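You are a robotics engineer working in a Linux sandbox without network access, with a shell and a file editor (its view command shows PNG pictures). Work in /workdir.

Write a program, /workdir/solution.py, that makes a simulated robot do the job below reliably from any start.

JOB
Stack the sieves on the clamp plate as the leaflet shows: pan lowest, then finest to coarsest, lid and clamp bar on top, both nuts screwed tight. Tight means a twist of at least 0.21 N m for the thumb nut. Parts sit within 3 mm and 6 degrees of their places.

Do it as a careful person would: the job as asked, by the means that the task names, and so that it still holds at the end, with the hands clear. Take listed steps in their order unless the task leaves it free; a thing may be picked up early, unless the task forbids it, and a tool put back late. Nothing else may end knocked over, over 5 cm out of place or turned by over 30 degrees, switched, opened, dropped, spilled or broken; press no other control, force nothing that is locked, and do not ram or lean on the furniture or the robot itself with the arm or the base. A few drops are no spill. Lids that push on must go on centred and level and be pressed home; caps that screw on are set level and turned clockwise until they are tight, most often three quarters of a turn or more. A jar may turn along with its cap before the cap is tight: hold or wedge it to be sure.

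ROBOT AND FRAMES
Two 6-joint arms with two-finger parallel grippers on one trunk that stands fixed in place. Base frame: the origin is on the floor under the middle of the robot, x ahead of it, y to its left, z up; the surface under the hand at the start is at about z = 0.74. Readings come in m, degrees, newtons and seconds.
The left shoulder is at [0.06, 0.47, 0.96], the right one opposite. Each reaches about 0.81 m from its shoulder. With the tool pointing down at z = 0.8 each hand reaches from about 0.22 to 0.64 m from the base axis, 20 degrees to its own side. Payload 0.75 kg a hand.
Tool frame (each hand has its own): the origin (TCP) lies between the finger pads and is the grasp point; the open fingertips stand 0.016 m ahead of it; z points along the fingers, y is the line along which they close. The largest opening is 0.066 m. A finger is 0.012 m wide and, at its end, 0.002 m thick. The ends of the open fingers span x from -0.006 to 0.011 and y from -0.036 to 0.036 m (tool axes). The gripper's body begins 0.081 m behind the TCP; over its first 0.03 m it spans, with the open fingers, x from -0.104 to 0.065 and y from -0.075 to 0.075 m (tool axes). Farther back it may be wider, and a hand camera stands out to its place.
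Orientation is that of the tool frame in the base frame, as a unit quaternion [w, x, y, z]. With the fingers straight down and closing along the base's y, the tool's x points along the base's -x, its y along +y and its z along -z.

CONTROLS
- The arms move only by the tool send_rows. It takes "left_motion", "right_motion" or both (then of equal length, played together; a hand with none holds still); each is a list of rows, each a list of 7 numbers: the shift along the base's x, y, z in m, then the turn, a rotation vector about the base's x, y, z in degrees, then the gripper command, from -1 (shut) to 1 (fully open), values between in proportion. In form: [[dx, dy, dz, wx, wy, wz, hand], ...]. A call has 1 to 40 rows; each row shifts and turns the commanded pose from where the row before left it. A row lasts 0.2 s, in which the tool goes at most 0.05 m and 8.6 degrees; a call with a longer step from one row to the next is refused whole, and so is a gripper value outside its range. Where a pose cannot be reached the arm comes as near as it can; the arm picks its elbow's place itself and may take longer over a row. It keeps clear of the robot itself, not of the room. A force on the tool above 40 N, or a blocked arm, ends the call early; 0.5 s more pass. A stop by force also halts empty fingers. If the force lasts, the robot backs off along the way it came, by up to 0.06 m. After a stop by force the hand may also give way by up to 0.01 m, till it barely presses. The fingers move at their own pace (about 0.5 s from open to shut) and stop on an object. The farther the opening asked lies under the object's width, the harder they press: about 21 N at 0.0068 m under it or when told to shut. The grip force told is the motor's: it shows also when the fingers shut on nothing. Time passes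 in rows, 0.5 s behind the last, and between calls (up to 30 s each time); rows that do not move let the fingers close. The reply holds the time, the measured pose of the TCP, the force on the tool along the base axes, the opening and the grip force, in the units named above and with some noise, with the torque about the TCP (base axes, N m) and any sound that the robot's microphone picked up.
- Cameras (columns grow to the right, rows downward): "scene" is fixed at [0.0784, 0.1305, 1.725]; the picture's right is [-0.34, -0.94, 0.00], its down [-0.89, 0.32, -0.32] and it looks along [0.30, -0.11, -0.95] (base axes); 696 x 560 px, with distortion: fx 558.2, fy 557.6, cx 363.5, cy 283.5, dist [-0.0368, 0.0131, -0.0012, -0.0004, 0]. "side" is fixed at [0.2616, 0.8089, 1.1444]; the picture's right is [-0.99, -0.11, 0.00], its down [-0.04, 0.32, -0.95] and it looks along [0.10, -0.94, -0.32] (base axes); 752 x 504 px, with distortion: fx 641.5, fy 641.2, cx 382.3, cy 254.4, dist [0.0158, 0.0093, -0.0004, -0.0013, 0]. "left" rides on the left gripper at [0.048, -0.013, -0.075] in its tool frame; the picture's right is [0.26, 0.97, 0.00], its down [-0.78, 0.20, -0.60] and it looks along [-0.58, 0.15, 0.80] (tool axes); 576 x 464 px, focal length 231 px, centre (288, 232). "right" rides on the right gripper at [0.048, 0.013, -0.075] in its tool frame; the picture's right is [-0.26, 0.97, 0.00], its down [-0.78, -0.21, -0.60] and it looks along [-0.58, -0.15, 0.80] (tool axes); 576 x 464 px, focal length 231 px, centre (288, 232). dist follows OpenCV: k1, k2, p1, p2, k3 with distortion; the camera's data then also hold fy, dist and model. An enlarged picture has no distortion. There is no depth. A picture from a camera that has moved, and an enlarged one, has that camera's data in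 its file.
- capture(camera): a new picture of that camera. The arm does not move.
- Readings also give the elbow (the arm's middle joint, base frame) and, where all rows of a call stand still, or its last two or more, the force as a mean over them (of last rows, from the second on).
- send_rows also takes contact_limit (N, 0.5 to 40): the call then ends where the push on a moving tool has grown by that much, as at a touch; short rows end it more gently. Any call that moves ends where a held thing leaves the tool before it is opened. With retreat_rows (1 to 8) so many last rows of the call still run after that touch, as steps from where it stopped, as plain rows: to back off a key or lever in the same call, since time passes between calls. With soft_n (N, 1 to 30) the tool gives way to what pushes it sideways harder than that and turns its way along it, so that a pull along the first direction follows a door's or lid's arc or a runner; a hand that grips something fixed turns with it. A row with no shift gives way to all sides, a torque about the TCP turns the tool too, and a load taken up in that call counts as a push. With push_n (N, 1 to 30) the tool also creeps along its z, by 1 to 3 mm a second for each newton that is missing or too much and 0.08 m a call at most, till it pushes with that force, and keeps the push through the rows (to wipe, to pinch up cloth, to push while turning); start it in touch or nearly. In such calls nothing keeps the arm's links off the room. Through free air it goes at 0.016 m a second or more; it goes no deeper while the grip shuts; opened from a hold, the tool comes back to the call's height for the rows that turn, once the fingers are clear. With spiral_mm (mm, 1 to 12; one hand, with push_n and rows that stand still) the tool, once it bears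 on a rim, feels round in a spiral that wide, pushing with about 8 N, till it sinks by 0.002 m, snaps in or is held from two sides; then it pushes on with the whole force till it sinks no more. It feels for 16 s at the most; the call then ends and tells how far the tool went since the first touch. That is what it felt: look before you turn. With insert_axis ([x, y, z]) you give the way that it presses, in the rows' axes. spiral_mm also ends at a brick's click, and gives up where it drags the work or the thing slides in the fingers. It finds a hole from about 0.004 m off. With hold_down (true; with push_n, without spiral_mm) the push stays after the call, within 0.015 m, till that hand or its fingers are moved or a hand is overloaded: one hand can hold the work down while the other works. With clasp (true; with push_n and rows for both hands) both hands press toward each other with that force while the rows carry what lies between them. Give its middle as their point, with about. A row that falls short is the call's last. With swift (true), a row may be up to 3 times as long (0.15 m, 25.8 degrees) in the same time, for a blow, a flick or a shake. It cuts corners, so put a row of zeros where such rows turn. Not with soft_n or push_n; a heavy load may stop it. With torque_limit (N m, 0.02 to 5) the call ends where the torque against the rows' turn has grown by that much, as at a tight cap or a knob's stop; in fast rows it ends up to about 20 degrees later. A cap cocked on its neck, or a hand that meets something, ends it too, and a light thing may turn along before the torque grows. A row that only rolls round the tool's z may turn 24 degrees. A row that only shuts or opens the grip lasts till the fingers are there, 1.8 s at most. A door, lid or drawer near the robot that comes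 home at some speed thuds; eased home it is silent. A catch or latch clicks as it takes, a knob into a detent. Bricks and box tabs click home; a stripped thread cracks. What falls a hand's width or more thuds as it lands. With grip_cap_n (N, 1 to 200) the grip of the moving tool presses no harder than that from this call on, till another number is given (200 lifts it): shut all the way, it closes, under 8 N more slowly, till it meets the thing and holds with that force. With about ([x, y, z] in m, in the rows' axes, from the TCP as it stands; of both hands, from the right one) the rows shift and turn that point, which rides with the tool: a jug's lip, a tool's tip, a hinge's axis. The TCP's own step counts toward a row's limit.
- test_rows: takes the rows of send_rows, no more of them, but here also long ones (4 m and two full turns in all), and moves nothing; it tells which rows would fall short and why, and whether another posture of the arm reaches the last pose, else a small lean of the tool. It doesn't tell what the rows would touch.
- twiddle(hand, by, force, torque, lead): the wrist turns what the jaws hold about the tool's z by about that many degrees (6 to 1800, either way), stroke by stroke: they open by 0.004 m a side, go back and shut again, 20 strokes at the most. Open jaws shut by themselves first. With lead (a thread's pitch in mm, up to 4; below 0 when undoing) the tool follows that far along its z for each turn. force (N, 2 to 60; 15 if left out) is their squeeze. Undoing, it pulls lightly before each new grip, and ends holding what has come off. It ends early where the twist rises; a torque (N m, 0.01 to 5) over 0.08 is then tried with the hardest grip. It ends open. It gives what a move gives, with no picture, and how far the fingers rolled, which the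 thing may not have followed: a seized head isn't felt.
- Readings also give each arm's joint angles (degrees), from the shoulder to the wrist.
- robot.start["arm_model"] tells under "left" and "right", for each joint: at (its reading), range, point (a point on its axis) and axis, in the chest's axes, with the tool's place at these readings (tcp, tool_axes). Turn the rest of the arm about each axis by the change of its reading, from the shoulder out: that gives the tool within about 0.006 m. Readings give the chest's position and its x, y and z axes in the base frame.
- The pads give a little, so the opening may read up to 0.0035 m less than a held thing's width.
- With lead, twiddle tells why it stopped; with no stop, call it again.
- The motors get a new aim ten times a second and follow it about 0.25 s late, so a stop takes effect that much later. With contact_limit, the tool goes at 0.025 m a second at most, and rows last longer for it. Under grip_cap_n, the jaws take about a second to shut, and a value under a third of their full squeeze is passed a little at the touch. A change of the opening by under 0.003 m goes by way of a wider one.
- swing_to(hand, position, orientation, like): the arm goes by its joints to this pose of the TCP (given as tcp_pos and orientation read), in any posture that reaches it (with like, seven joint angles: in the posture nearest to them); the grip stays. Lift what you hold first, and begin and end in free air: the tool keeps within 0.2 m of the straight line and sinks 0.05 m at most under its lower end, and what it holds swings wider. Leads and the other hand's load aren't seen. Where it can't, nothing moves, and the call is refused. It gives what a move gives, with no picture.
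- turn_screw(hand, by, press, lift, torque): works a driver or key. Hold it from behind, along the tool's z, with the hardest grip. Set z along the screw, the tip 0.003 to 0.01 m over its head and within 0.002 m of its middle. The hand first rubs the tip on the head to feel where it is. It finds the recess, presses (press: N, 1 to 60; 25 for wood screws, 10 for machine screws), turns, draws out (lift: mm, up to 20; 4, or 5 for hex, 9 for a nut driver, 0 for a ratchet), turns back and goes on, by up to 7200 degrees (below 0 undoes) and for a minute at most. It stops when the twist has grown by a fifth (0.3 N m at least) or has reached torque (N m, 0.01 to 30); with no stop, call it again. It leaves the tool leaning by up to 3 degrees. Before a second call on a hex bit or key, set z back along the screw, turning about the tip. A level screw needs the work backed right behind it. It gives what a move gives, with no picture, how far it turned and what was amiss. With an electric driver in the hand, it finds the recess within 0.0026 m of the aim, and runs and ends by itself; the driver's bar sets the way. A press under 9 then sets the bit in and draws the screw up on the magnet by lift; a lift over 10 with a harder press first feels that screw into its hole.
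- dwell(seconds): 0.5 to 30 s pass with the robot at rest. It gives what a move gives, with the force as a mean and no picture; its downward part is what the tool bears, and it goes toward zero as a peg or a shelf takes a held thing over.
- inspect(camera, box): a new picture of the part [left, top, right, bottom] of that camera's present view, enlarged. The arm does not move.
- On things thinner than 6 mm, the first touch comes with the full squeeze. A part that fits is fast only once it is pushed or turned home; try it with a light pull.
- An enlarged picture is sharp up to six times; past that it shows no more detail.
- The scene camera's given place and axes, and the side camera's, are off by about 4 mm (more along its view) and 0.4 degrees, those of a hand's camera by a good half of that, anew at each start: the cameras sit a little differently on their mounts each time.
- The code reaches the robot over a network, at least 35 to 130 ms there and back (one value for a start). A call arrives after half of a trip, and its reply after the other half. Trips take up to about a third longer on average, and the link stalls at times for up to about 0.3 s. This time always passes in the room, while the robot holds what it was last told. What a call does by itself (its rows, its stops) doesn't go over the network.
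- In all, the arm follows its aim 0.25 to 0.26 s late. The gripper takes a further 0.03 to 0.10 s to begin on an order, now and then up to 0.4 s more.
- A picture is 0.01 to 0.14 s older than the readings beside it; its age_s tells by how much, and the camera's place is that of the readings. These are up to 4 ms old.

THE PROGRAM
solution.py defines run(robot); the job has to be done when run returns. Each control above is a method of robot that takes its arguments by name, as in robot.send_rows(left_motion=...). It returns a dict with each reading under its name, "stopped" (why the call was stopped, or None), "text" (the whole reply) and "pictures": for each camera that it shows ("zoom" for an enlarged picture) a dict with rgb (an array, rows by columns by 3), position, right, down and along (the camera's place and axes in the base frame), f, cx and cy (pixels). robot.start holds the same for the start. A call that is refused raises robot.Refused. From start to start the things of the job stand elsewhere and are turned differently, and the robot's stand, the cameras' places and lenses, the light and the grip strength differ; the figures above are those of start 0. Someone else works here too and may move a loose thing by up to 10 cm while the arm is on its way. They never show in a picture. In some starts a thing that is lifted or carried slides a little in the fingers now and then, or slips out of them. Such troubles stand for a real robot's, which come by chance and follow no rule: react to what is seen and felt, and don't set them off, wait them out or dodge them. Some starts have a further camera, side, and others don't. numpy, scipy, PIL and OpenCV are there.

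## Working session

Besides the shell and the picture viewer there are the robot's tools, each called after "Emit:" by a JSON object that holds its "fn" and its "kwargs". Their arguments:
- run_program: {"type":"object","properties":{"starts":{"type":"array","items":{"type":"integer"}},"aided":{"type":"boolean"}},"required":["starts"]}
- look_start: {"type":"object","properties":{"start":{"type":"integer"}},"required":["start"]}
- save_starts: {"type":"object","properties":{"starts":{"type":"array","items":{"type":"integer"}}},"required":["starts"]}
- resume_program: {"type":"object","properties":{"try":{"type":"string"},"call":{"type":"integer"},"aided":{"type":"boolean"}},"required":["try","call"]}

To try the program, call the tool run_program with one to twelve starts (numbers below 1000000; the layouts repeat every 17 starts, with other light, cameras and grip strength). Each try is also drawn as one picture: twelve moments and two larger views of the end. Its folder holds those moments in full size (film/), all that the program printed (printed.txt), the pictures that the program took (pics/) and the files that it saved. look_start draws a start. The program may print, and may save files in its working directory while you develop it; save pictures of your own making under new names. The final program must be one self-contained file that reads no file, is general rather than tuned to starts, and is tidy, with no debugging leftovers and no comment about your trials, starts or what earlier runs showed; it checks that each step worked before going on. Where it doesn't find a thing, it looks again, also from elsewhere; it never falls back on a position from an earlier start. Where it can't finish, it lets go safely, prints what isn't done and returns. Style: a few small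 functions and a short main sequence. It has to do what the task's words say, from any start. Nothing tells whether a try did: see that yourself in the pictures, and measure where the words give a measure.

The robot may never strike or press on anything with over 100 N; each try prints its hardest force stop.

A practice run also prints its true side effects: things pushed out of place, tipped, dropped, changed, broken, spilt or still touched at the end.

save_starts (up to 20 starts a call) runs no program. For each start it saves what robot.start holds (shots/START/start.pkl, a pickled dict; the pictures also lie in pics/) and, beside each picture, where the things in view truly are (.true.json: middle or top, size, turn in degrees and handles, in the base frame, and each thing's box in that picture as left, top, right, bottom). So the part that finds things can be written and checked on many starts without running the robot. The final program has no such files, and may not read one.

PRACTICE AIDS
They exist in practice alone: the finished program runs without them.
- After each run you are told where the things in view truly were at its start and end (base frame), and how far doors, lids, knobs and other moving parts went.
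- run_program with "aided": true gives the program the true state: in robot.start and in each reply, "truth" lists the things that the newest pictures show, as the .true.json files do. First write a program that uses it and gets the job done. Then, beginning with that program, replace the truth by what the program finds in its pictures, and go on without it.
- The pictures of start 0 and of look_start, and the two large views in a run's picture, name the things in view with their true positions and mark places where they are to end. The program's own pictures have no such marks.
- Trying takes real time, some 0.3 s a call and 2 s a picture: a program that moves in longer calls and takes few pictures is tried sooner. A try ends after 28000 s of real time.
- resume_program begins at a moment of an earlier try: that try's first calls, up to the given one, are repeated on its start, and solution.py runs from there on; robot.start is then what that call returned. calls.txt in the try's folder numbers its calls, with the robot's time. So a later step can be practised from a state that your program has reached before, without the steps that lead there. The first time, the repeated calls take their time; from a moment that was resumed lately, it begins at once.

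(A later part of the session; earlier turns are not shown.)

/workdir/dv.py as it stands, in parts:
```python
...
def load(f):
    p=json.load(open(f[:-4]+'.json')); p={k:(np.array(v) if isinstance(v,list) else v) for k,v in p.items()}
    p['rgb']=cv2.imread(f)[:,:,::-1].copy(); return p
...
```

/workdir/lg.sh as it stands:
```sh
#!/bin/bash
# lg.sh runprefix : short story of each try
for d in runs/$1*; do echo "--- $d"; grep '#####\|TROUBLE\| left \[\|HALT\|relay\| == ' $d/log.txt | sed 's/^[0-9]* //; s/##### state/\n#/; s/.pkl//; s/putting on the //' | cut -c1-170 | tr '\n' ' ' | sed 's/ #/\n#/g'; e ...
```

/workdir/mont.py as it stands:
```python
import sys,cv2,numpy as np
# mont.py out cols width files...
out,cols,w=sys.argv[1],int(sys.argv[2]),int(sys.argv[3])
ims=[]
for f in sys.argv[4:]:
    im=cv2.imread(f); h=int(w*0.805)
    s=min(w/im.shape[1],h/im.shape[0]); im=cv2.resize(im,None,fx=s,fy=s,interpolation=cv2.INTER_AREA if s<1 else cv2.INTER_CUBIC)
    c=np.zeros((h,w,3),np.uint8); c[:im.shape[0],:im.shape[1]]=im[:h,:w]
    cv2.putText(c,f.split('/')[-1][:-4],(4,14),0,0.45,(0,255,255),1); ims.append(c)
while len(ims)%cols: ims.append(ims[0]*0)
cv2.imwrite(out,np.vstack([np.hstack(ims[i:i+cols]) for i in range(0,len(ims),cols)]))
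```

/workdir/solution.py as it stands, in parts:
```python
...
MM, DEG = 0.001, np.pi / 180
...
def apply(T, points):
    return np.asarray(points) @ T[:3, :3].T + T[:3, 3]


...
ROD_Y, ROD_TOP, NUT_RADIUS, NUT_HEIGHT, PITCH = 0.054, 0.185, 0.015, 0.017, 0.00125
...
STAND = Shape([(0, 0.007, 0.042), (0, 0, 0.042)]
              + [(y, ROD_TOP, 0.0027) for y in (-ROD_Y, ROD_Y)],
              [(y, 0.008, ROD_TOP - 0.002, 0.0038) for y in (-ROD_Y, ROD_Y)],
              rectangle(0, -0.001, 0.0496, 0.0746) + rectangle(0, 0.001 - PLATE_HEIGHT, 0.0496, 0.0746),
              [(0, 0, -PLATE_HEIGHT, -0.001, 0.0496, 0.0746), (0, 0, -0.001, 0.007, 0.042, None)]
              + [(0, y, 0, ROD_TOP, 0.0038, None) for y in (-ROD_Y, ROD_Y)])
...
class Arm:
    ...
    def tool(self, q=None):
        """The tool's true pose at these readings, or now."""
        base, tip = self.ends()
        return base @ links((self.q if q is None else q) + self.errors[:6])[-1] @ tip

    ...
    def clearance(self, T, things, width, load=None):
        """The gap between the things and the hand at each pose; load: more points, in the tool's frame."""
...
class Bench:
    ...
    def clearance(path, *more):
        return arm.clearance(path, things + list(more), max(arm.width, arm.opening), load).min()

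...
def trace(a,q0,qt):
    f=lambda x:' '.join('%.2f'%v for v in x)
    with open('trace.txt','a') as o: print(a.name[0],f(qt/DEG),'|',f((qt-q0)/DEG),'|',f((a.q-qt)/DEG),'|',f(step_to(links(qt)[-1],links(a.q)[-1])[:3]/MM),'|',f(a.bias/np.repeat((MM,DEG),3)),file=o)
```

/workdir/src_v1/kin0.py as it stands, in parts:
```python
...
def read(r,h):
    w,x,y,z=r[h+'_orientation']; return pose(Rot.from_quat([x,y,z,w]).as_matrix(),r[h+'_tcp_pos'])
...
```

```bash
cd /workdir && ./lg.sh 033; grep -n "medium" runs/033_start21/log.txt | head; awk '/putting on the medium/,/putting on the coarse sieve/' runs/033_start21/log.txt | cut -c1-150 | head -80
```

```text
--- runs/033_start21

#0 finding the kit t= None 16:27:03 
#52 pan t= None 16:28:44 == pan 1.96 left 45 left [0.4 -0.2 -0.5] 0.3 
#111 finest sieve t= None 16:29:44 == finest sieve 2.0 right 40 left [-0.4 0.5 -0.4] 0.6 
#148 fine sieve t= None 16:30:29 == fine sieve 1.28 right 35 relay 2.1530259970098533 [[ 1.    0.    0.    0.4 ] left [-0.4 -0.2 -0.6] 0.5 
#203 medium sieve t= None 16:31:47 == medium sieve 1.79 left 25 TROUBLE the medium sieve doesn't go into its seat attempt>put_on>place>seat == medium sieve 2.2 left 35 TROUBLE something is in the left hand's way attempt>put_on>place>seat>settle == medium sieve 2.1 right 30 left [-1.3 -0.5 -0.2] 0.2 
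#437 coarse sieve t= None 16:39:51 == coarse sieve 2.25 right 30 left [-1.9 -0.8 -0.0] 0.3 
#467 coarsest sieve t= None 16:40:26 == coarsest sieve 2.18 left 30 left [0.4 -1.2 -0.3] 0.4 
#503 lid t= None 16:41:15 == lid 2.04 left 35 left [0.7 -0.5 -0.9] 1.0 
#538 clamp bar t= None 16:42:01 == clamp bar 1.57 left 45 TROUBLE the clamp plate isn't where it was attempt>put_on>place>seat TROUBLE the scene camera doesn't show the clamp plate attempt>survey>find_stand TROUBLE the scene camera doesn't show the clamp plate attempt>survey>find_stand TROUBLE the scene camera doesn't show the clamp plate attempt>survey>find_stand TROUBLE the scene camera doesn't show the clamp plate attempt>survey>find_stand TROUBLE the scene camera doesn't show the clamp plate attempt>survey>find_stand 
#601 end t= None 16:43:55 
--- runs/033_start29

#0 finding the kit t= None 16:27:03 
#53 pan t= None 16:28:44 == pan 1.97 right 45 left [0.4 -0.4 -0.7] 0.6 
#77 finest sieve t= None 16:29:19 == finest sieve 1.99 right 40 left [0.5 0.6 0.3] 0.3 
#110 fine sieve t= None 16:30:03 == fine sieve 1.65 right 20 left [1.1 0.3 -0.3] 0.6 
#143 medium sieve t= None 16:30:41 == medium sieve 1.87 right 45 left [-0.1 0.7 0.1] 0.4 
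#179 coarse sieve t= None 16:31:18 == coarse sieve 2.28 right 15 TROUBLE the right arm finds no free way attempt>put_on>place>seat>travel>go>route>route TROUBLE the scene camera doesn't show the clamp plate attempt>survey>find_stand TROUBLE the scene camera doesn't show the clamp plate attempt>survey>find_stand TROUBLE the scene camera doesn't show the clamp plate attempt>survey>find_stand TROUBLE the scene camera doesn't show the clamp plate attempt>survey>find_stand TROUBLE the scene camera doesn't show the clamp plate attempt>survey>find_stand 
#244 end t= None 16:33:41 
33:12 spotted [('pan', [0.431, 0.143, 0.743]), ('finest sieve', [0.543, -0.247, 0.748]), ('fine sieve', [0.364, -0.273, 0.746]), ('medium sieve', [0.347, 0.268, 0.745]), ('coarse sieve', [0.627, -0.143, 0.749]), ('coarsest sieve', [0.566, 0.182, 0.747]), ('lid', [0.606, 0.309, 0.748]), ('clamp bar', [0.42, 0.003, 0.753]), ('left nut', [0.338, -0.111, 0.746]), ('right nut', [0.497, -0.332, 0.747])]
134:43 ##### state203.pkl putting on the medium sieve t= None 16:31:47
135:43 == medium sieve 1.79 left 25
182:51 TROUBLE the medium sieve doesn't go into its seat attempt>put_on>place>seat
208:58 spotted [('medium sieve', [0.407, -0.118, 0.748]), ('coarse sieve', [0.628, -0.143, 0.749]), ('coarsest sieve', [0.566, 0.181, 0.747]), ('lid', [0.606, 0.309, 0.748]), ('clamp bar', [0.42, 0.003, 0.753]), ('left nut', [0.338, -0.11, 0.747]), ('right nut', [0.497, -0.332, 0.747])]
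209:59 == medium sieve 2.2 left 35
246:68 spotted [('medium sieve', [0.462, -0.117, 0.747]), ('coarse sieve', [0.628, -0.143, 0.748]), ('coarsest sieve', [0.566, 0.181, 0.748]), ('lid', [0.606, 0.309, 0.748]), ('clamp bar', [0.42, 0.003, 0.753]), ('left nut', [0.338, -0.11, 0.747]), ('right nut', [0.497, -0.332, 0.747])]
247:69 == medium sieve 2.1 right 30
43 ##### state203.pkl putting on the medium sieve t= None 16:31:47
43 == medium sieve 1.79 left 25
44 d062 locate 0.80 [-1.2 -0.0 1.6 -0.7 1.0 -0.1]
44 band 244 [0.   0.   0.95 0.   0.  ] 43.26703
45 d063 locate 0.78 [0.0 -0.3 0.0 0.0 -0.1 0.0]
45 at grasp [-0.1 0.3 1.2 0.1 0.1 -0.3]
45 shut [0.3 -0.0 1.4 -0.1 -0.2 -0.1] 0.0015 29.9
45 d064 locate 0.73 [1.4 0.3 1.2 1.0 0.1 0.2]
46 d065 locate 0.72 [0.2 -0.4 -0.0 -1.2 -0.5 0.0]
46 d066 sight 0.79 [-0.3 -0.1 0.1 -0.0 0.0 -0.0] sag [0.1 -0.0 0.3 0.0 0.0 0.0]
46 above [-0.1 0.5 9.3 0.3 0.1 0.2]
46 down 5 [1.8 0.1 7.5]
46 down 2 [2.3 -0.2 7.9]
46 down -1 [3.5 -0.3 7.7]
47 d067 locate 0.72 [0.0 0.1 -0.3 0.3 0.2 -0.0]
47 d068 sight 0.80 [0.1 0.3 -0.2 -0.0 -0.0 0.0] sag [0.2 0.2 0.3 0.0 0.0 -0.0]
47 above [0.4 -2.2 11.3 -0.8 -0.7 -1.2]
47 down 5 [-0.7 -0.6 8.4]
47 down 2 [1.5 -1.8 7.8]
47 down -1 [0.9 -0.3 7.1]
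47 d069 locate 0.73 [0.1 0.0 -0.0 0.1 -0.1 -0.0]
48 d070 sight 0.79 [0.0 -0.1 -0.1 -0.0 0.0 0.0] sag [0.1 0.1 0.3 0.0 -0.0 -0.0]
48 above [-0.0 -0.3 7.6 -0.4 -0.6 -0.8]
48 down 5 [-0.3 -0.1 7.4]
48 down 2 [1.2 -0.4 7.3]
48 down -1 [1.7 -0.5 7.5]
48 d071 locate 0.72 [0.1 -0.0 0.0 -0.1 -0.1 -0.0]
48 d072 sight 0.80 [-0.0 0.0 0.2 0.0 -0.0 -0.0] sag [0.1 0.0 0.1 0.0 -0.0 -0.0]
49 above [2.3 0.7 10.6 -1.5 -0.5 -0.7]
49 down 5 [1.5 -0.7 10.6]
49 down 2 [-0.2 0.5 3.8]
49 down -1 [0.1 0.3 4.1]
49 down -4 [-0.1 -0.0 4.1]
49 d073 locate 0.72 [-0.1 0.0 0.1 0.1 0.1 -0.0]
49 d074 sight 0.80 [0.1 -0.1 -0.2 -0.0 0.0 -0.0] sag [0.0 0.0 0.2 0.0 -0.0 -0.0]
49 above [1.4 0.7 9.4 0.2 0.1 -0.4]
49 down 5 [1.7 0.5 8.0]
49 down 2 [2.5 0.5 8.3]
50 d075 locate 0.73 [0.0 -0.0 -0.1 -0.1 -0.0 0.0]
50 d076 sight 0.80 [-0.2 0.0 0.0 -0.0 0.0 0.0] sag [0.1 -0.1 0.1 0.0 -0.0 -0.0]
50 above [0.4 0.3 8.8 0.2 -0.5 -0.5]
50 down 5 [0.5 0.2 6.9]
50 down 2 [0.4 0.1 8.6]
50 d077 locate 0.73 [0.0 0.0 -0.1 0.1 0.0 -0.0]
51 d078 sight 0.80 [0.3 0.2 -0.0 0.0 -0.0 -0.0] sag [0.1 0.2 0.1 0.0 -0.0 -0.0]
51 above [-0.1 -0.1 8.3 0.2 -0.3 -0.2]
51 down 5 [-0.4 0.6 7.9]
51 down 2 [2.0 -0.4 11.3]
51 TROUBLE the medium sieve doesn't go into its seat attempt>put_on>place>seat
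51 down 8 [0.3 0.2 10.6]
51 down 5 [1.0 -2.5 14.1]
53 d079 locate 0.69 [-1.8 0.3 0.5 0.0 -0.2 -0.3]
53 stand moved 0.22077058742339478
53 d080 locate 0.75 [3.1 -3.7 -1.5 0.1 0.4 0.0]
53 band 312 [0.   0.   0.   0.82 0.  ] 20.758408
54 d081 locate 0.80 [1.3 -3.5 -2.0 -0.6 -0.6 0.0]
54 band 282 [0. 0. 1. 0. 0.] 42.8144
55 d082 locate 0.75 [1.0 2.2 -2.6 0.0 0.3 0.0]
55 band 288 [0.   0.   0.   0.   0.95] -0.74905396
55 d083 locate 0.26 [8.6 1.9 4.7 1.2 -12.2 0.0]
55 d084 locate 0.28 [2.6 8.3 -1.2 13.3 -1.4 0.3]
55 d085 locate 0.29 [4.8 2.0 0.9 4.8 -7.8 -0.0]
56 d086 locate 0.25 [4.5 2.2 0.8 6.7 -8.7 2.0]
56 d087 locate 0.81 [0.6 1.3 -2.0 0.1 -0.9 -0.0]
56 d088 locate 0.81 [0.6 3.0 -2.2 13.0 -0.8 0.2]
57 d089 locate 0.70 [-0.8 -0.6 3.4 -2.7 2.0 -0.9]
57 d090 locate 0.60 [0.5 -1.8 -2.6 1.4 0.7 -0.0]
57 d091 locate 0.55 [-3.1 -2.5 -4.0 -0.5 12.9 -0.1]
57 d092 locate 0.43 [-3.0 -2.2 -1.0 -2.6 12.7 -1.6]
57 d093 locate 0.31 [-4.1 -0.5 -1.8 1.3 18.9 1.5]
58 d094 locate 0.65 [0.3 -1.5 -3.5 0.9 -0.3 -0.0]
58 d095 locate 0.65 [-0.1 -5.1 -2.5 -13.9 -0.1 -0.0]
58 d096 locate 0.48 [-1.0 -6.8 -1.5 -25.4 0.8 0.5]
58 d097 locate 0.26 [0.1 0.6 -1.2 -2.3 -0.8 -0.9]
58 spotted [('medium sieve', [0.407, -0.118, 0.748]), ('coarse sieve', [0.628, -0.143, 0.749]), ('coarsest sieve', [0.566, 0.181, 0.747]), ('lid', [0.
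59 == medium sieve 2.2 left 35
59 d098 locate 0.76 [-0.3 0.1 1.6 0.2 0.3 -0.0]
59 band 252 [0.   0.   0.97 0.   0.  ] 46.271576
60 d099 locate 0.69 [-0.1 0.3 -0.2 0.5 -0.0 0.0]
60 at grasp [0.3 0.2 -0.5 -0.2 -0.1 -0.1]
```

```bash
cd /workdir && python3 mont.py v/m1.jpg 2 800 runs/033_start21/d065.jpg runs/033_start21/d066.jpg runs/033_start21/d152.jpg runs/033_start21/d061.jpg; ls runs/033_start21 | grep -v '^d[0-9]'; sed -n 200,245p runs/033_start21/calls.txt | cut -c1-200
```

```text
calls.txt
end_scene.jpg
end_side.jpg
film
film.png
log.txt
pics
printed.txt
solution.py
state0.pkl
state111.pkl
state148.pkl
state203.pkl
state437.pkl
state467.pkl
state503.pkl
state52.pkl
state538.pkl
state601.pkl
trace.txt
200 349.6 s send_rows
201 350.8 s send_rows
202 352.4 s send_rows
203 352.4 s capture
204 355.2 s send_rows
205 360.5 s send_rows
206 361.7 s send_rows
207 361.8 s capture
208 364.2 s send_rows
209 364.3 s capture
210 366.2 s send_rows
211 367.6 s send_rows
212 368.8 s send_rows
213 370.8 s send_rows
214 370.8 s capture
215 373.4 s send_rows
216 379.8 s send_rows
217 381.9 s send_rows
218 382.0 s capture
219 383.8 s send_rows
220 384.9 s send_rows
221 386.1 s send_rows
222 387.3 s send_rows
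223 388.6 s send_rows
224 389.7 s send_rows
225 390.9 s send_rows
226 392.1 s send_rows
227 393.4 s send_rows
228 394.6 s send_rows
229 395.9 s send_rows
230 398.0 s send_rows
231 399.4 s send_rows
232 401.4 s send_rows
233 401.4 s capture
234 403.4 s send_rows
235 404.8 s send_rows
236 406.0 s send_rows
237 407.2 s send_rows
238 408.4 s send_rows
239 409.5 s send_rows
240 410.9 s send_rows
241 412.1 s send_rows
242 413.3 s send_rows
243 414.4 s send_rows
244 415.6 s send_rows
245 416.8 s send_rows
```

View /workdir/v/m1.jpg

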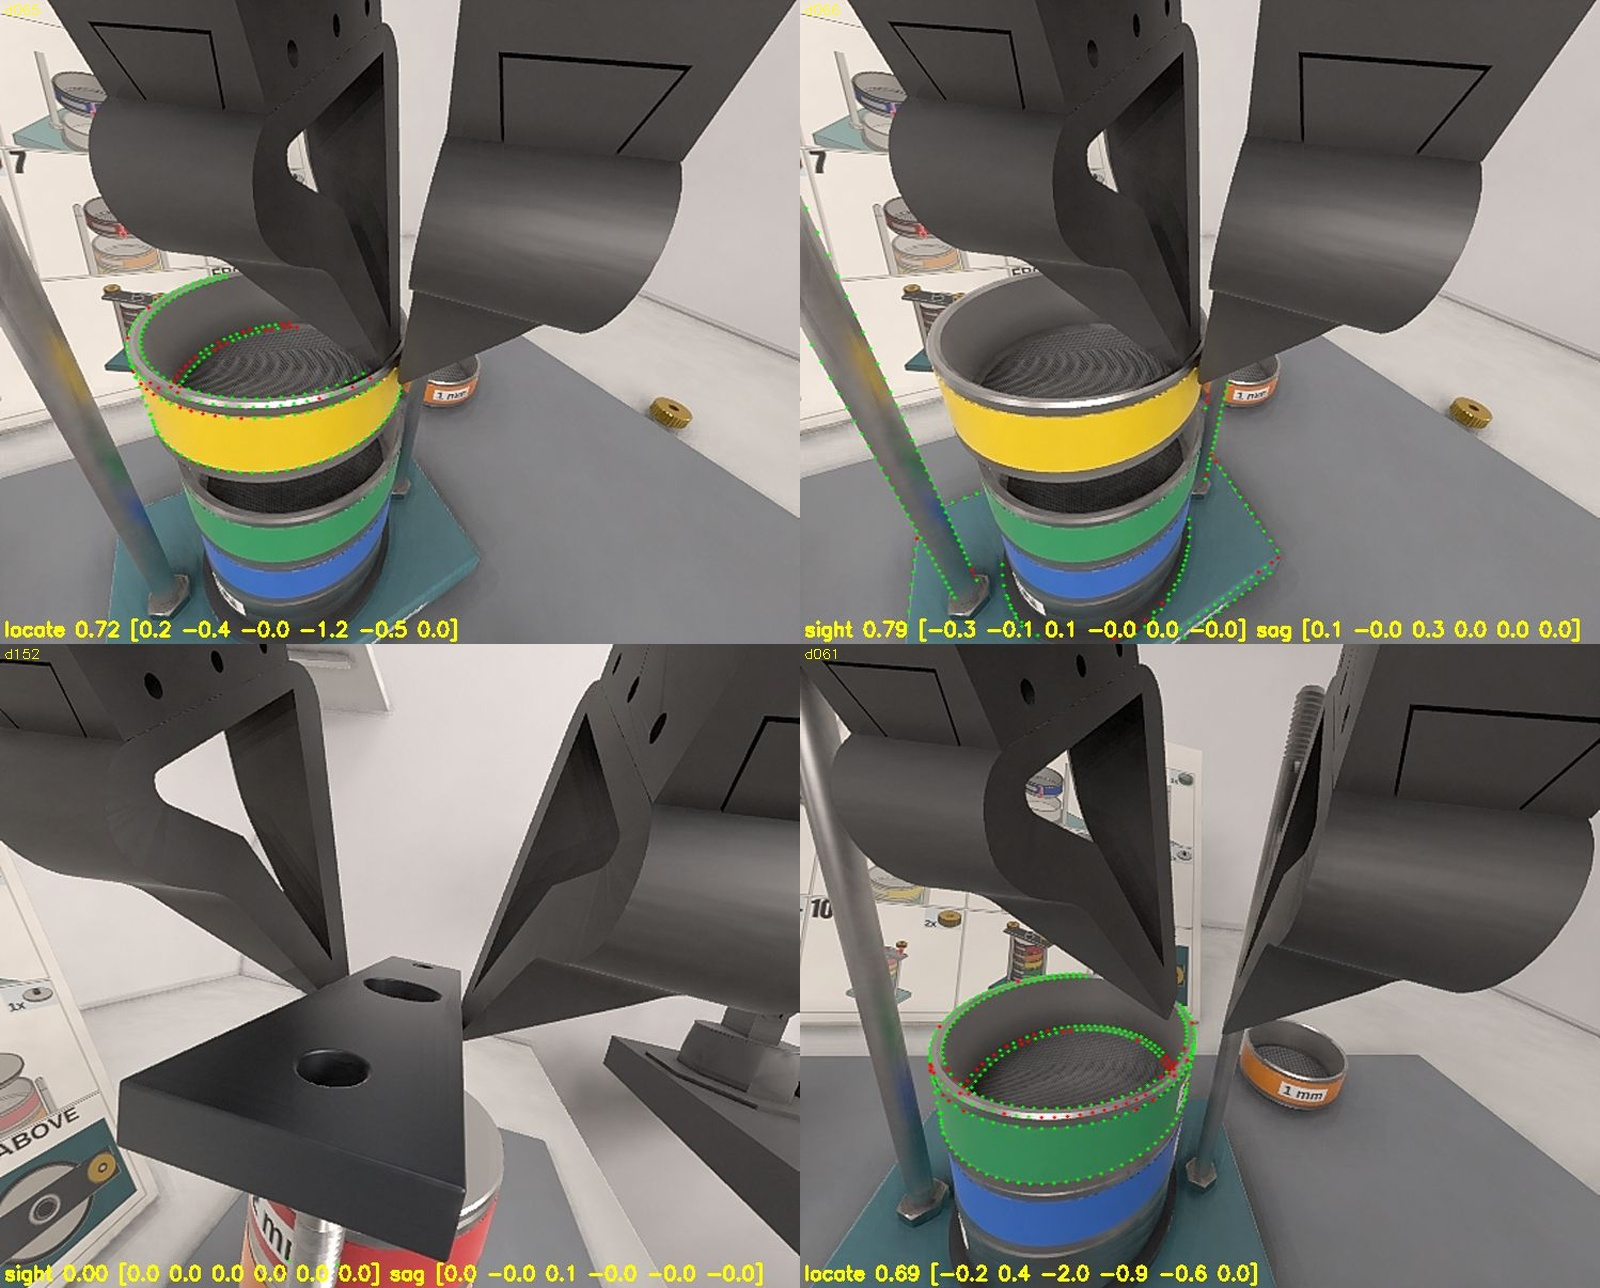

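```bash
cd /workdir && cat off.py; cat > b1.py <<'E'
exec(open('solution.py').read())
import sys
exec(open('off.py').read()) if False else None
d=pickle.load(open('runs/033_start21/state437.pkl','rb'))
class A(Arm):
    def __init__(s,x): s.__dict__.update(x)
arms={'l':A(d['arms'][0]),'r':A(d['arms'][1])}
st=d['stand']
for i,l in enumerate(open('runs/033_start21/trace.txt')):
    n=l[0];p=[np.array(x.split(),float) for x in l[1:].split('|')]
    q=(p[0]+p[2])*DEG;a=arms[n];T=a.tool(q)
    if norm((T-st)[:2,3])<.07 and .87<T[2,3]<.9:
        print(i,n,p[0].round(0),p[3],'bias',p[4][:3],'rods',(apply(inv(T)@st,[(0,ROD_Y,ROD_TOP),(0,-ROD_Y,ROD_TOP)])/MM).round(0).tolist(), round(a.clearance(T,[(STAND,st)],0.002)/MM,1))
E
python3 b1.py | cut -c1-190 | awk 'NR%3==0' | head -70
```

```text
from dv import *
import sys,time
g=lib();exec(open('dbg.py').read(),g);globals().update(g)
g['log']=print
class Fake:
    def __init__(s,n): s.start=pickle.load(open(f'shots/{n}/start.pkl','rb'))
def fake_bench(n):
    b=Bench(Fake(n));truth_bench(b,truth(n));return b
147 l [-50.  39.  73.  18.  39. -42.] [-0.12 -0.8   5.49] bias [ 1.62 -3.45 15.89] rods [[-67.0, 63.0, -38.0], [-104.0, -35.0, -11.0]] 50.6
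158 l [-46.  56.  35.  -3.  64.  -5.] [-0.25 -1.62  4.78] bias [ 1.64 -3.56 14.69] rods [[11.0, 75.0, -65.0], [-58.0, -1.0, -34.0]] 11.3
161 l [-46.  56.  34.  -3.  66.  -5.] [ 0.1   0.33 -1.65] bias [ 2.06 -1.41  9.09] rods [[9.0, 74.0, -71.0], [-61.0, -3.0, -40.0]] 6.1
164 l [-46.  56.  34.  -3.  65.  -5.] [1.83 0.02 2.44] bias [ 2.68 -2.43  9.91] rods [[9.0, 73.0, -71.0], [-60.0, -4.0, -40.0]] 5.3
171 l [-46.  55.  37.  -3.  63.  -5.] [ 0.41  1.61 -2.6 ] bias [ 0.33 -3.13 13.  ] rods [[6.0, 73.0, -71.0], [-63.0, -4.0, -39.0]] 6.1
174 l [-46.  54.  37.  -4.  63.  -4.] [ 0.19 -0.67 -0.68] bias [ 0.42 -2.54 12.81] rods [[9.0, 74.0, -70.0], [-61.0, -2.0, -37.0]] 6.8
177 l [-46.  54.  39.  -3.  62.  -4.] [-0.26  0.93  0.71] bias [ 0.31 -3.03 14.54] rods [[8.0, 74.0, -68.0], [-63.0, -1.0, -36.0]] 8.8
180 l [-46.  54.  39.  -3.  62.  -4.] [-1.21  0.02 -1.34] bias [ 1.23 -3.44 14.8 ] rods [[7.0, 74.0, -70.0], [-64.0, -1.0, -37.0]] 7.1
183 l [-46.  55.  39.  -4.  62.  -3.] [ 1.5  -1.86  5.66] bias [ 1.44 -2.79 14.2 ] rods [[9.0, 74.0, -71.0], [-61.0, -2.0, -38.0]] 5.5
190 l [-46.  55.  36.  -4.  64.  -4.] [-0.62 -1.2   2.75] bias [ 1.28 -3.   10.41] rods [[11.0, 73.0, -67.0], [-59.0, -2.0, -35.0]] 8.7
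193 l [-46.  55.  36.  -4.  64.  -4.] [-0.44 -0.1  -1.08] bias [ 2.07 -2.22  9.44] rods [[9.0, 73.0, -70.0], [-61.0, -3.0, -38.0]] 6.0
196 l [-46.  54.  38.  -3.  62.  -4.] [ 0.25 -0.51 -1.32] bias [ 2.35 -2.28 10.71] rods [[9.0, 73.0, -71.0], [-61.0, -3.0, -38.0]] 5.5
199 l [-46.  54.  38.  -4.  62.  -3.] [-0.07 -0.06 -1.4 ] bias [ 2.28 -1.55  9.57] rods [[8.0, 72.0, -71.0], [-62.0, -3.0, -38.0]] 5.5
202 l [-46.  55.  38.  -3.  62.  -4.] [ 1.45 -0.2   8.4 ] bias [ 2.3  -1.53  9.92] rods [[8.0, 72.0, -71.0], [-61.0, -4.0, -38.0]] 5.0
209 l [-46.  53.  40.  -4.  61.  -4.] [-0.66  0.39 -3.22] bias [ 1.75 -1.27 14.49] rods [[4.0, 73.0, -71.0], [-65.0, -3.0, -38.0]] 6.4
213 l [-46.  53.  41.  -4.  61.  -4.] [-0.01  1.01 -1.87] bias [ 1.35 -1.65  9.84] rods [[5.0, 72.0, -70.0], [-65.0, -4.0, -37.0]] 6.9
216 l [-46.  53.  41.  -5.  60.  -4.] [-1.52  0.82 -3.91] bias [ 1.71 -1.69 13.44] rods [[3.0, 72.0, -72.0], [-67.0, -3.0, -38.0]] 6.0
219 l [-46.  53.  41.  -5.  60.  -3.] [0.06 0.32 1.88] bias [ 1.73 -2.42 14.95] rods [[3.0, 72.0, -74.0], [-66.0, -4.0, -39.0]] 4.5
226 l [-46.  56.  35.  -3.  65.  -5.] [0.12 0.9  2.08] bias [-1.15 -4.38 11.39] rods [[10.0, 74.0, -67.0], [-59.0, -2.0, -36.0]] 8.9
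229 l [-46.  56.  35.  -3.  64.  -4.] [-1.17 -0.63 -1.58] bias [-0.98 -3.96  9.83] rods [[9.0, 75.0, -71.0], [-61.0, 0.0, -39.0]] 6.2
232 l [-46.  55.  37.  -4.  63.  -4.] [-0.68 -1.19  1.01] bias [ 0.14 -3.07 10.96] rods [[10.0, 75.0, -69.0], [-60.0, -0.0, -36.0]] 7.5
235 l [-46.  55.  36.  -4.  64.  -4.] [1.31 0.6  0.21] bias [ 0.78 -1.48  7.67] rods [[11.0, 72.0, -70.0], [-59.0, -3.0, -37.0]] 6.4
242 l [-46.  55.  37.  -3.  63.  -4.] [-2.09 -1.13 -2.1 ] bias [-0.98 -3.67 12.35] rods [[7.0, 74.0, -70.0], [-63.0, -1.0, -38.0]] 7.0
245 l [-46.  54.  38.  -3.  62.  -4.] [ 0.52 -1.47  2.17] bias [ 0.39 -2.76 13.94] rods [[10.0, 74.0, -67.0], [-60.0, -2.0, -35.0]] 9.2
248 l [-46.  54.  38.  -3.  62.  -4.] [ 0.35  0.3  -0.29] bias [ 0.92 -2.33 14.43] rods [[8.0, 72.0, -69.0], [-62.0, -3.0, -37.0]] 7.4
254 l [-46.  55.  34.  -3.  66.  -5.] [-0.15  0.49 -7.6 ] bias [-0.59 -3.87  9.65] rods [[10.0, 73.0, -64.0], [-59.0, -3.0, -32.0]] 11.8
257 l [-46.  55.  37.  -3.  63.  -5.] [-0.44  0.59  2.88] bias [ 0.36 -4.01 18.16] rods [[7.0, 76.0, -69.0], [-62.0, -0.0, -38.0]] 8.2
280 l [-49.  49.  52.  11.  46. -30.] [ 0.55 -1.27 -1.56] bias [-0.73 -1.86  7.23] rods [[-17.0, 83.0, -67.0], [-60.0, -10.0, -34.0]] 13.4
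283 l [-49.  49.  53.  11.  45. -30.] [ 0.56  0.68 -2.35] bias [ 0.32 -1.62 15.38] rods [[-18.0, 81.0, -67.0], [-62.0, -12.0, -34.0]] 12.6
309 r [50. 52. 45. -6. 52. 11.] [-1.14  0.76 -5.09] bias [ 0.2   4.53 15.8 ] rods [[-65.0, 2.0, -36.0], [-5.0, -81.0, -70.0]] 10.1
312 r [50. 52. 45. -6. 52. 11.] [-0.67  0.64  4.56] bias [ 2.02  3.36 17.53] rods [[-60.0, 4.0, -27.0], [-1.0, -80.0, -61.0]] 18.0
315 r [50. 52. 45. -6. 52. 12.] [-0.25  0.09 -3.34] bias [ 2.01  2.87 14.28] rods [[-64.0, 4.0, -35.0], [-4.0, -79.0, -68.0]] 11.0
318 r [50. 51. 45. -6. 51. 11.] [ 0.97 -0.43  2.24] bias [ 1.82  2.8  16.99] rods [[-61.0, 6.0, -29.0], [-2.0, -78.0, -64.0]] 15.0
321 r [50. 53. 44. -6. 52. 11.] [-0.45 -1.62  6.52] bias [ 1.52  2.94 16.3 ] rods [[-65.0, 5.0, -35.0], [-4.0, -78.0, -68.0]] 10.9
327 r [50. 52. 44. -6. 53. 11.] [-0.84  0.17 -4.09] bias [ 0.9   3.23 16.2 ] rods [[-65.0, 3.0, -35.0], [-4.0, -80.0, -69.0]] 10.7
330 r [50. 53. 44. -6. 53. 11.] [-1.07 -1.27 -0.43] bias [ 1.33  2.75 17.81] rods [[-66.0, 4.0, -36.0], [-5.0, -79.0, -69.0]] 10.4
333 r [50. 54. 43. -6. 53. 11.] [-0.65 -0.96  3.85] bias [ 1.33  2.75 17.81] rods [[-67.0, 4.0, -40.0], [-6.0, -79.0, -73.0]] 6.0
```

```bash
cd /workdir && for s in 21 29; do grep ' == \|above\| down \| left \[\|TROUBLE' runs/033_start$s/log.txt | sed 's/^[0-9]* //' | cut -c1-60 | tr '\n' ';' | sed 's/== /\n/g; s/above/\n   above/g; s/down //g'; echo; done
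```

```text
pan 1.96 left 45;
   above [0.1 -0.1 8.6 0.2 0.1 0.2];5 [-0.5 -0.2 7.4];2 [0.3 -0.4 5.4];-1 [1.6 -1.2 4.3];-4 [1.3 -1.4 3.9];
   above [0.3 1.0 8.0 0.5 0.4 -0.5];5 [-0.9 0.3 5.5];2 [-0.5 -0.2 5.2];-1 [0.1 0.2 2.7];-4 [0.0 -0.9 0.9];left [0.4 -0.2 -0.5] 0.3;
finest sieve 2.0 right 40;
   above [0.3 -2.1 8.2 -0.3 0.1 0.4];5 [0.2 -1.1 4.6];2 [0.6 0.4 3.9];-1 [2.1 1.0 3.7];-4 [0.7 1.1 0.7];left [-0.4 0.5 -0.4] 0.6;
fine sieve 1.28 right 35;8 [-0.2 -0.9 9.1];5 [-0.3 -0.1 5.3];2 [0.1 -0.0 1.9];-1 [1.0 0.9 0.9];
   above [0.2 -0.1 8.5 -0.0 0.3 -0.1];5 [0.1 0.5 9.0];2 [-0.4 -0.8 5.0];-1 [1.4 -2.6 1.4];-4 [-0.2 -0.6 1.4];left [-0.4 -0.2 -0.6] 0.5;
medium sieve 1.79 left 25;
   above [-0.1 0.5 9.3 0.3 0.1 0.2];5 [1.8 0.1 7.5];2 [2.3 -0.2 7.9];-1 [3.5 -0.3 7.7];
   above [0.4 -2.2 11.3 -0.8 -0.7 -1.2];5 [-0.7 -0.6 8.4];2 [1.5 -1.8 7.8];-1 [0.9 -0.3 7.1];
   above [-0.0 -0.3 7.6 -0.4 -0.6 -0.8];5 [-0.3 -0.1 7.4];2 [1.2 -0.4 7.3];-1 [1.7 -0.5 7.5];
   above [2.3 0.7 10.6 -1.5 -0.5 -0.7];5 [1.5 -0.7 10.6];2 [-0.2 0.5 3.8];-1 [0.1 0.3 4.1];-4 [-0.1 -0.0 4.1];
   above [1.4 0.7 9.4 0.2 0.1 -0.4];5 [1.7 0.5 8.0];2 [2.5 0.5 8.3];
   above [0.4 0.3 8.8 0.2 -0.5 -0.5];5 [0.5 0.2 6.9];2 [0.4 0.1 8.6];
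   above [-0.1 -0.1 8.3 0.2 -0.3 -0.2];5 [-0.4 0.6 7.9];2 [2.0 -0.4 11.3];TROUBLE the medium sieve doesn't go into its seat attempt>pu;8 [0.3 0.2 10.6];5 [1.0 -2.5 14.1];
medium sieve 2.2 left 35;TROUBLE something is in the left hand's way attempt>put_on>p;8 [1.7 -0.0 10.1];5 [-0.5 0.4 5.4];2 [-0.2 -0.3 2.7];-1 [-0.3 -0.2 0.2];
medium sieve 2.1 right 30;
   above [1.0 -0.5 11.3 0.6 -0.3 -0.1];5 [0.7 -0.4 6.1];2 [0.2 -0.6 4.0];-1 [-0.5 -1.8 5.6];
   above [0.3 0.3 9.8 0.1 -0.0 0.2];5 [-1.1 -1.3 4.6];2 [-1.3 -2.1 5.4];-1 [0.1 -0.9 3.8];-4 [-0.4 -0.5 -0.2];left [-1.3 -0.5 -0.2] 0.2;
coarse sieve 2.25 right 30;
   above [-0.6 -0.0 9.6 0.4 -0.2 -0.1];5 [-0.2 0.2 7.7];2 [-0.2 0.9 6.1];-1 [-0.6 -0.2 2.3];-4 [-1.3 -1.1 1.4];left [-1.9 -0.8 -0.0] 0.3;
coarsest sieve 2.18 left 30;
   above [-0.0 -0.3 8.9 0.0 0.2 0.1];5 [-0.6 -0.5 6.5];2 [-0.2 -0.4 6.9];-1 [-0.8 -0.8 1.4];-4 [0.4 -2.0 0.2];left [0.4 -1.2 -0.3] 0.4;
lid 2.04 left 35;
   above [0.2 0.2 8.1 -0.2 0.6 0.4];5 [0.0 0.5 6.1];2 [0.6 0.8 6.1];-1 [-0.8 -0.6 2.5];-4 [-0.4 -0.7 0.6];left [0.7 -0.5 -0.9] 1.0;
clamp bar 1.57 left 45;TROUBLE the clamp plate isn't where it was attempt>put_on>pl;8 [-0.3 0.2 7.3];5 [-0.9 0.6 5.0];2 [-0.3 -0.1 4.8];-1 [1.9 -2.0 5.0];-4 [3.2 -3.0 4.8];TROUBLE the scene camera doesn't show the clamp plate attemp;TROUBLE the scene camera doesn't show the clamp plate attemp;TROUBLE the scene camera doesn't show the clamp plate attemp;TROUBLE the scene camera doesn't show the clamp plate attemp;TROUBLE the scene camera doesn't show the clamp plate attemp;

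pan 1.97 right 45;
   above [0.2 0.3 9.4 0.2 -0.3 0.0];5 [-0.0 -0.8 4.8];2 [0.4 -0.9 2.6];-1 [1.1 -0.4 2.6];-4 [1.1 -0.6 2.3];left [0.4 -0.4 -0.7] 0.6;
finest sieve 1.99 right 40;
   above [-0.1 -0.6 8.4 0.6 0.1 0.4];5 [0.1 0.2 7.1];2 [1.1 0.5 3.3];-1 [0.7 -0.6 2.6];-4 [1.3 0.3 2.4];left [0.5 0.6 0.3] 0.3;
fine sieve 1.65 right 20;
   above [-0.2 -1.3 7.6 0.2 0.1 0.7];5 [0.5 0.1 6.4];2 [0.6 0.1 2.0];-1 [0.2 -0.2 1.7];-4 [1.1 0.7 0.8];left [1.1 0.3 -0.3] 0.6;
medium sieve 1.87 right 45;
   above [-0.2 0.5 9.0 0.2 -0.6 0.2];5 [0.1 1.5 9.1];2 [0.8 1.1 6.9];-1 [0.9 0.5 3.0];-4 [0.7 0.7 1.2];left [-0.1 0.7 0.1] 0.4;
coarse sieve 2.28 right 15;TROUBLE the right arm finds no free way attempt>put_on>place;8 [1.2 -0.3 8.7];5 [1.1 -0.5 5.7];2 [1.2 -0.7 2.9];-1 [0.6 -0.7 1.1];-4 [1.6 -0.5 1.3];TROUBLE the scene camera doesn't show the clamp plate attemp;TROUBLE the scene camera doesn't show the clamp plate attemp;TROUBLE the scene camera doesn't show the clamp plate attemp;TROUBLE the scene camera doesn't show the clamp plate attemp;TROUBLE the scene camera doesn't show the clamp plate attemp;
```

```bash
cd /workdir && python3 b1.py | cut -c1-190 | sed -n '/^183/,/^190/p;/^277/,/^290/p'
```

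```text
183 l [-46.  55.  39.  -4.  62.  -3.] [ 1.5  -1.86  5.66] bias [ 1.44 -2.79 14.2 ] rods [[9.0, 74.0, -71.0], [-61.0, -2.0, -38.0]] 5.5
184 l [-46.  55.  38.  -3.  62.  -4.] [ 0.25 -0.19  7.71] bias [ 1.44 -2.79 14.2 ] rods [[8.0, 74.0, -71.0], [-62.0, -2.0, -39.0]] 6.1
189 l [-46.  55.  36.  -3.  64.  -4.] [ 0.22 -1.65  2.76] bias [ 1.37 -3.67 11.52] rods [[12.0, 73.0, -68.0], [-58.0, -3.0, -35.0]] 8.3
190 l [-46.  55.  36.  -4.  64.  -4.] [-0.62 -1.2   2.75] bias [ 1.28 -3.   10.41] rods [[11.0, 73.0, -67.0], [-59.0, -2.0, -35.0]] 8.7
```

```bash
cd /workdir && for s in 21 29; do grep ' == \|sight' runs/033_start$s/log.txt | sed 's/^[0-9]* //; s/sag.*//; s/d[0-9]* sight//' | cut -c1-60 | tr '\n' ';' | sed 's/== /\n/g'; echo; done; cat dv.py; python3 -c "
import json;print(json.load(open('shots/0/pics/000_scene.true.json')))" | cut -c1-1500
```

```text
 0.75 [5.2 -2.1 -2.1 3.7 -2.4 -3.9] ; 0.81 [1.4 0.9 1.4 -0.5 -0.1 -0.4] ; 0.78 [2.1 0.7 2.1 -0.1 -0.1 -0.1] ; 0.83 [-0.5 -0.7 -0.5 0.0 0.2 -0.1] ; 0.75 [0.3 0.5 -0.4 -0.0 0.1 0.0] ; 0.80 [-0.2 -0.6 0.4 0.0 -0.0 -0.1] ; 0.73 [-0.1 -0.4 -0.2 -0.0 -0.0 -0.0] ; 0.75 [4.8 -4.4 -6.0 -0.7 1.8 -0.5] ; 0.79 [4.9 -2.1 8.2 1.1 -1.1 -1.1] ; 0.74 [1.5 1.4 0.5 -0.0 0.2 0.2] ; 0.80 [-0.3 0.6 0.8 -0.2 0.1 0.0] ; 0.75 [0.3 0.1 0.1 0.1 0.0 -0.0] ; 0.77 [-0.0 0.6 0.2 -0.1 0.0 0.1] ; 0.75 [0.2 -0.2 -0.4 -0.0 0.1 -0.0] ;
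pan 1.96 left 45; 0.72 [-0.6 -0.4 -0.8 -0.1 -0.0 0.1] ; 0.76 [-0.2 0.1 0.1 0.1 -0.0 -0.1] ;
finest sieve 2.0 right 40; 0.80 [-0.4 1.0 0.4 -0.1 0.1 0.0] ;
fine sieve 1.28 right 35; 0.85 [0.7 0.3 -0.6 -0.0 -0.0 0.0] ;
medium sieve 1.79 left 25; 0.79 [-0.3 -0.1 0.1 -0.0 0.0 -0.0] ; 0.80 [0.1 0.3 -0.2 -0.0 -0.0 0.0] ; 0.79 [0.0 -0.1 -0.1 -0.0 0.0 0.0] ; 0.80 [-0.0 0.0 0.2 0.0 -0.0 -0.0] ; 0.80 [0.1 -0.1 -0.2 -0.0 0.0 -0.0] ; 0.80 [-0.2 0.0 0.0 -0.0 0.0 0.0] ; 0.80 [0.3 0.2 -0.0 0.0 -0.0 -0.0] ;
medium sieve 2.2 left 35; 0.83 [-0.1 -0.1 0.1 0.0 -0.0 0.0] ;
medium sieve 2.1 right 30; 0.83 [0.0 0.1 0.3 0.0 -0.0 0.0] ; 0.82 [0.1 0.1 -0.1 0.0 0.1 -0.0] ;
coarse sieve 2.25 right 30; 0.84 [0.1 -0.1 0.0 -0.0 -0.0 -0.0] ;
coarsest sieve 2.18 left 30; 0.85 [0.1 -0.0 0.2 0.0 0.0 -0.0] ;
lid 2.04 left 35; 0.83 [0.0 -0.1 -0.3 -0.0 -0.0 0.0] ;
clamp bar 1.57 left 45; 0.00 [0.0 0.0 0.0 0.0 0.0 0.0] ;
 0.73 [1.4 10.0 17.4 -4.0 3.6 3.2] ; 0.78 [-7.1 4.0 -8.1 1.0 0.7 0.1] ; 0.78 [-1.1 3.3 -3.2 0.1 0.1 -0.2] ; 0.74 [0.2 -0.3 -0.9 -0.0 0.1 -0.1] ; 0.75 [0.5 0.3 0.2 -0.0 -0.0 -0.0] ; 0.74 [0.4 -0.1 0.1 0.0 -0.1 -0.0] ; 0.72 [-0.1 0.2 -0.3 -0.0 0.1 -0.1] ; 0.76 [-5.1 4.0 3.1 1.1 -0.5 -2.2] ; 0.80 [-4.3 7.0 -0.3 0.4 -0.3 0.2] ; 0.75 [0.9 0.0 -0.8 0.1 0.2 0.1] ; 0.80 [2.2 -0.5 0.0 0.1 -0.3 0.2] ; 0.77 [0.2 0.1 -0.1 0.0 -0.0 -0.1] ; 0.78 [0.3 0.5 0.3 -0.1 0.0 -0.0] ; 0.77 [-0.2 -0.2 -0.4 -0.0 0.1 -0.0] ;
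pan 1.97 right 45; 0.61 [0.4 0.3 0.7 0.0 0.1 -0.1] ;
finest sieve 1.99 right 40; 0.69 [0.1 0.2 0.2 -0.0 0.0 -0.0] ;
fine sieve 1.65 right 20; 0.78 [0.4 0.1 -0.4 -0.0 0.2 0.1] ;
medium sieve 1.87 right 45; 0.72 [0.2 -0.0 0.4 -0.1 -0.1 0.0] ;
coarse sieve 2.28 right 15;
import numpy as np, json, cv2, pickle, glob
np.set_printoptions(suppress=True,linewidth=200,precision=4)
def load(f):
    p=json.load(open(f[:-4]+'.json')); p={k:(np.array(v) if isinstance(v,list) else v) for k,v in p.items()}
    p['rgb']=cv2.imread(f)[:,:,::-1].copy(); return p
def ray(p,u,v): return p['along']+p['right']*(u-p['cx'])/p['f']+p['down']*(v-p['cy'])/p['f']
def hit(p,u,v,val,ax=2):
    d=ray(p,u,v); return p['position']+d*(val-p['position'][ax])/d[ax]
def plot(series,title='',w=300,h=240,dots=False):
    im=np.full((h,w,3),255,np.uint8); X=np.concatenate([s[0] for s in series]);Y=np.concatenate([s[1] for s in series])
    x0,x1,y0,y1=X.min(),X.max()+1e-9,Y.min(),Y.max()+1e-9
    f=lambda x,y:np.c_[10+(np.array(x)-x0)/(x1-x0)*(w-20),h-16-(np.array(y)-y0)/(y1-y0)*(h-34)].round().astype(np.int32)
    cols=[(200,0,0),(0,150,0),(0,0,220),(0,150,200),(200,0,200),(0,0,0)]
    if y0<0<y1: cv2.polylines(im,[f([x0,x1],[0,0])],False,(200,200,200))
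    for i,(x,y) in enumerate(series):
        if not dots: cv2.polylines(im,[f(x,y)],False,cols[i%6],1,cv2.LINE_AA)
        for p in f(x,y): cv2.circle(im,tuple(map(int,p)),1,cols[i%6],-1)
    cv2.putText(im,f'{title} y[{y0:.2f},{y1:.2f}]',(4,12),0,.42,(0,0,0),1); cv2.putText(im,f'x[{x0:.2f},{x1:.2f}]',(4,h-3),0,.42,(0,0,0),1)
    return im
def grid(ims,cols):
    ims=list(ims)
    while len(ims)%cols: ims.append(ims[0]*0)
    return np.vstack([np.hstack(ims[i:i+cols]) for i in range(0,len(ims),cols)])
def lib(*names):
    g={'__name__':'dv'}
    for f in sorted(glob.glob('/workdir/src/[a-y]_*.py')):
        if not names or f.split('/')[-1][0] in names: exec(compile(open(f).read(),f,'exec'),g)
    return g
def overlay(g,view,T,things,screens=(),im=None,s=2,col=None):
    if im is None:
        im=(255*(view.rgb/255)**.7).astype(np.uint8)[:,:,::-1].copy(); im[view.blocked>0]//=2
        im=cv2.resize(im,None,fx=s,fy=s,interpolation=cv2.INTER_CUBIC)
    e=g['Edges'](view,T,things,screens)
    if len(e.points):
        px,n,J=e.project(T); o,w,_=e.match(T,1.0)
        for p,k in zip(px,w*np.exp(-.5*o**2)): cv2.circle(im,tuple(int(round(((x+.5)*s-.5)*8)) for x in p),8,col or ((0,255,0) if k>.4 else (0,0,255)),-1,cv2.LINE_AA,3)
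    return im
def truth(s):
    T={}
    for f in glob.glob(f'/workdir/shots/{s%17}/pics/*.true.json'):
        for t in json.load(open(f))['things']: T[(t['name'],tuple(t['centre']))]=t
    return list(T.values())
{'time_s': 0.0, 'things': [{'name': 'sieve pan', 'centre': [0.299, 0.137, 0.764], 'size': [0.076, 0.076, 0.032], 'yaw': 143.0, 'tilt': 13, 'foot_top_z': [0.735, 0.792], 'box': [292, 326, 337, 371]}, {'name': 'finest sieve', 'centre': [0.464, -0.305, 0.766], 'size': [0.076, 0.076, 0.032], 'yaw': 178.0, 'tilt': 0, 'foot_top_z': [0.75, 0.782], 'box': [485, 171, 528, 212]}, {'name': 'fine sieve', 'centre': [0.372, -0.185, 0.766], 'size': [0.076, 0.076, 0.032], 'yaw': -90.0, 'tilt': 0, 'foot_top_z': [0.75, 0.782], 'box': [447, 231, 490, 274]}, {'name': 'medium sieve', 'centre': [0.389, 0.273, 0.765], 'size': [0.076, 0.076, 0.032], 'yaw': -144.0, 'tilt': 16, 'foot_top_z': [0.735, 0.795], 'box': [202, 303, 239, 343]}, {'name': 'coarse sieve', 'centre': [0.558, -0.238, 0.766], 'size': [0.076, 0.076, 0.032], 'yaw': -85.0, 'tilt': 0, 'foot_top_z': [0.75, 0.782], 'box': [435, 141, 476, 182]}, {'name': 'coarsest sieve', 'centre': [0.489, 0.137, 0.766], 'size': [0.076, 0.076, 0.032], 'yaw': -165.0, 'tilt': 0, 'foot_top_z': [0.75, 0.782], 'box': [260, 230, 299, 273]}, {'name': 'sieve lid', 'centre': [0.525, 0.257, 0.764], 'size': [0.076, 0.076, 0.028], 'yaw': -17.0, 'tilt': 0, 'foot_top_z': [0.75, 0.778], 'box': [195, 238, 236, 277]}, {'name': 'clamp bar', 'centre': [0.362, -0.045, 0.763], 'size': [0.136, 0.036, 0.008], 'yaw': -90.0, 'tilt': 0, 'foot_top_z': [0.759, 0.767], 'box': [363, 262, 437, 301]}, {'name': 'thumb nut', 'centre': [0.28, -0.287, 0.748], 'size': [0.03, 0.029, 0.017], 'y
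```

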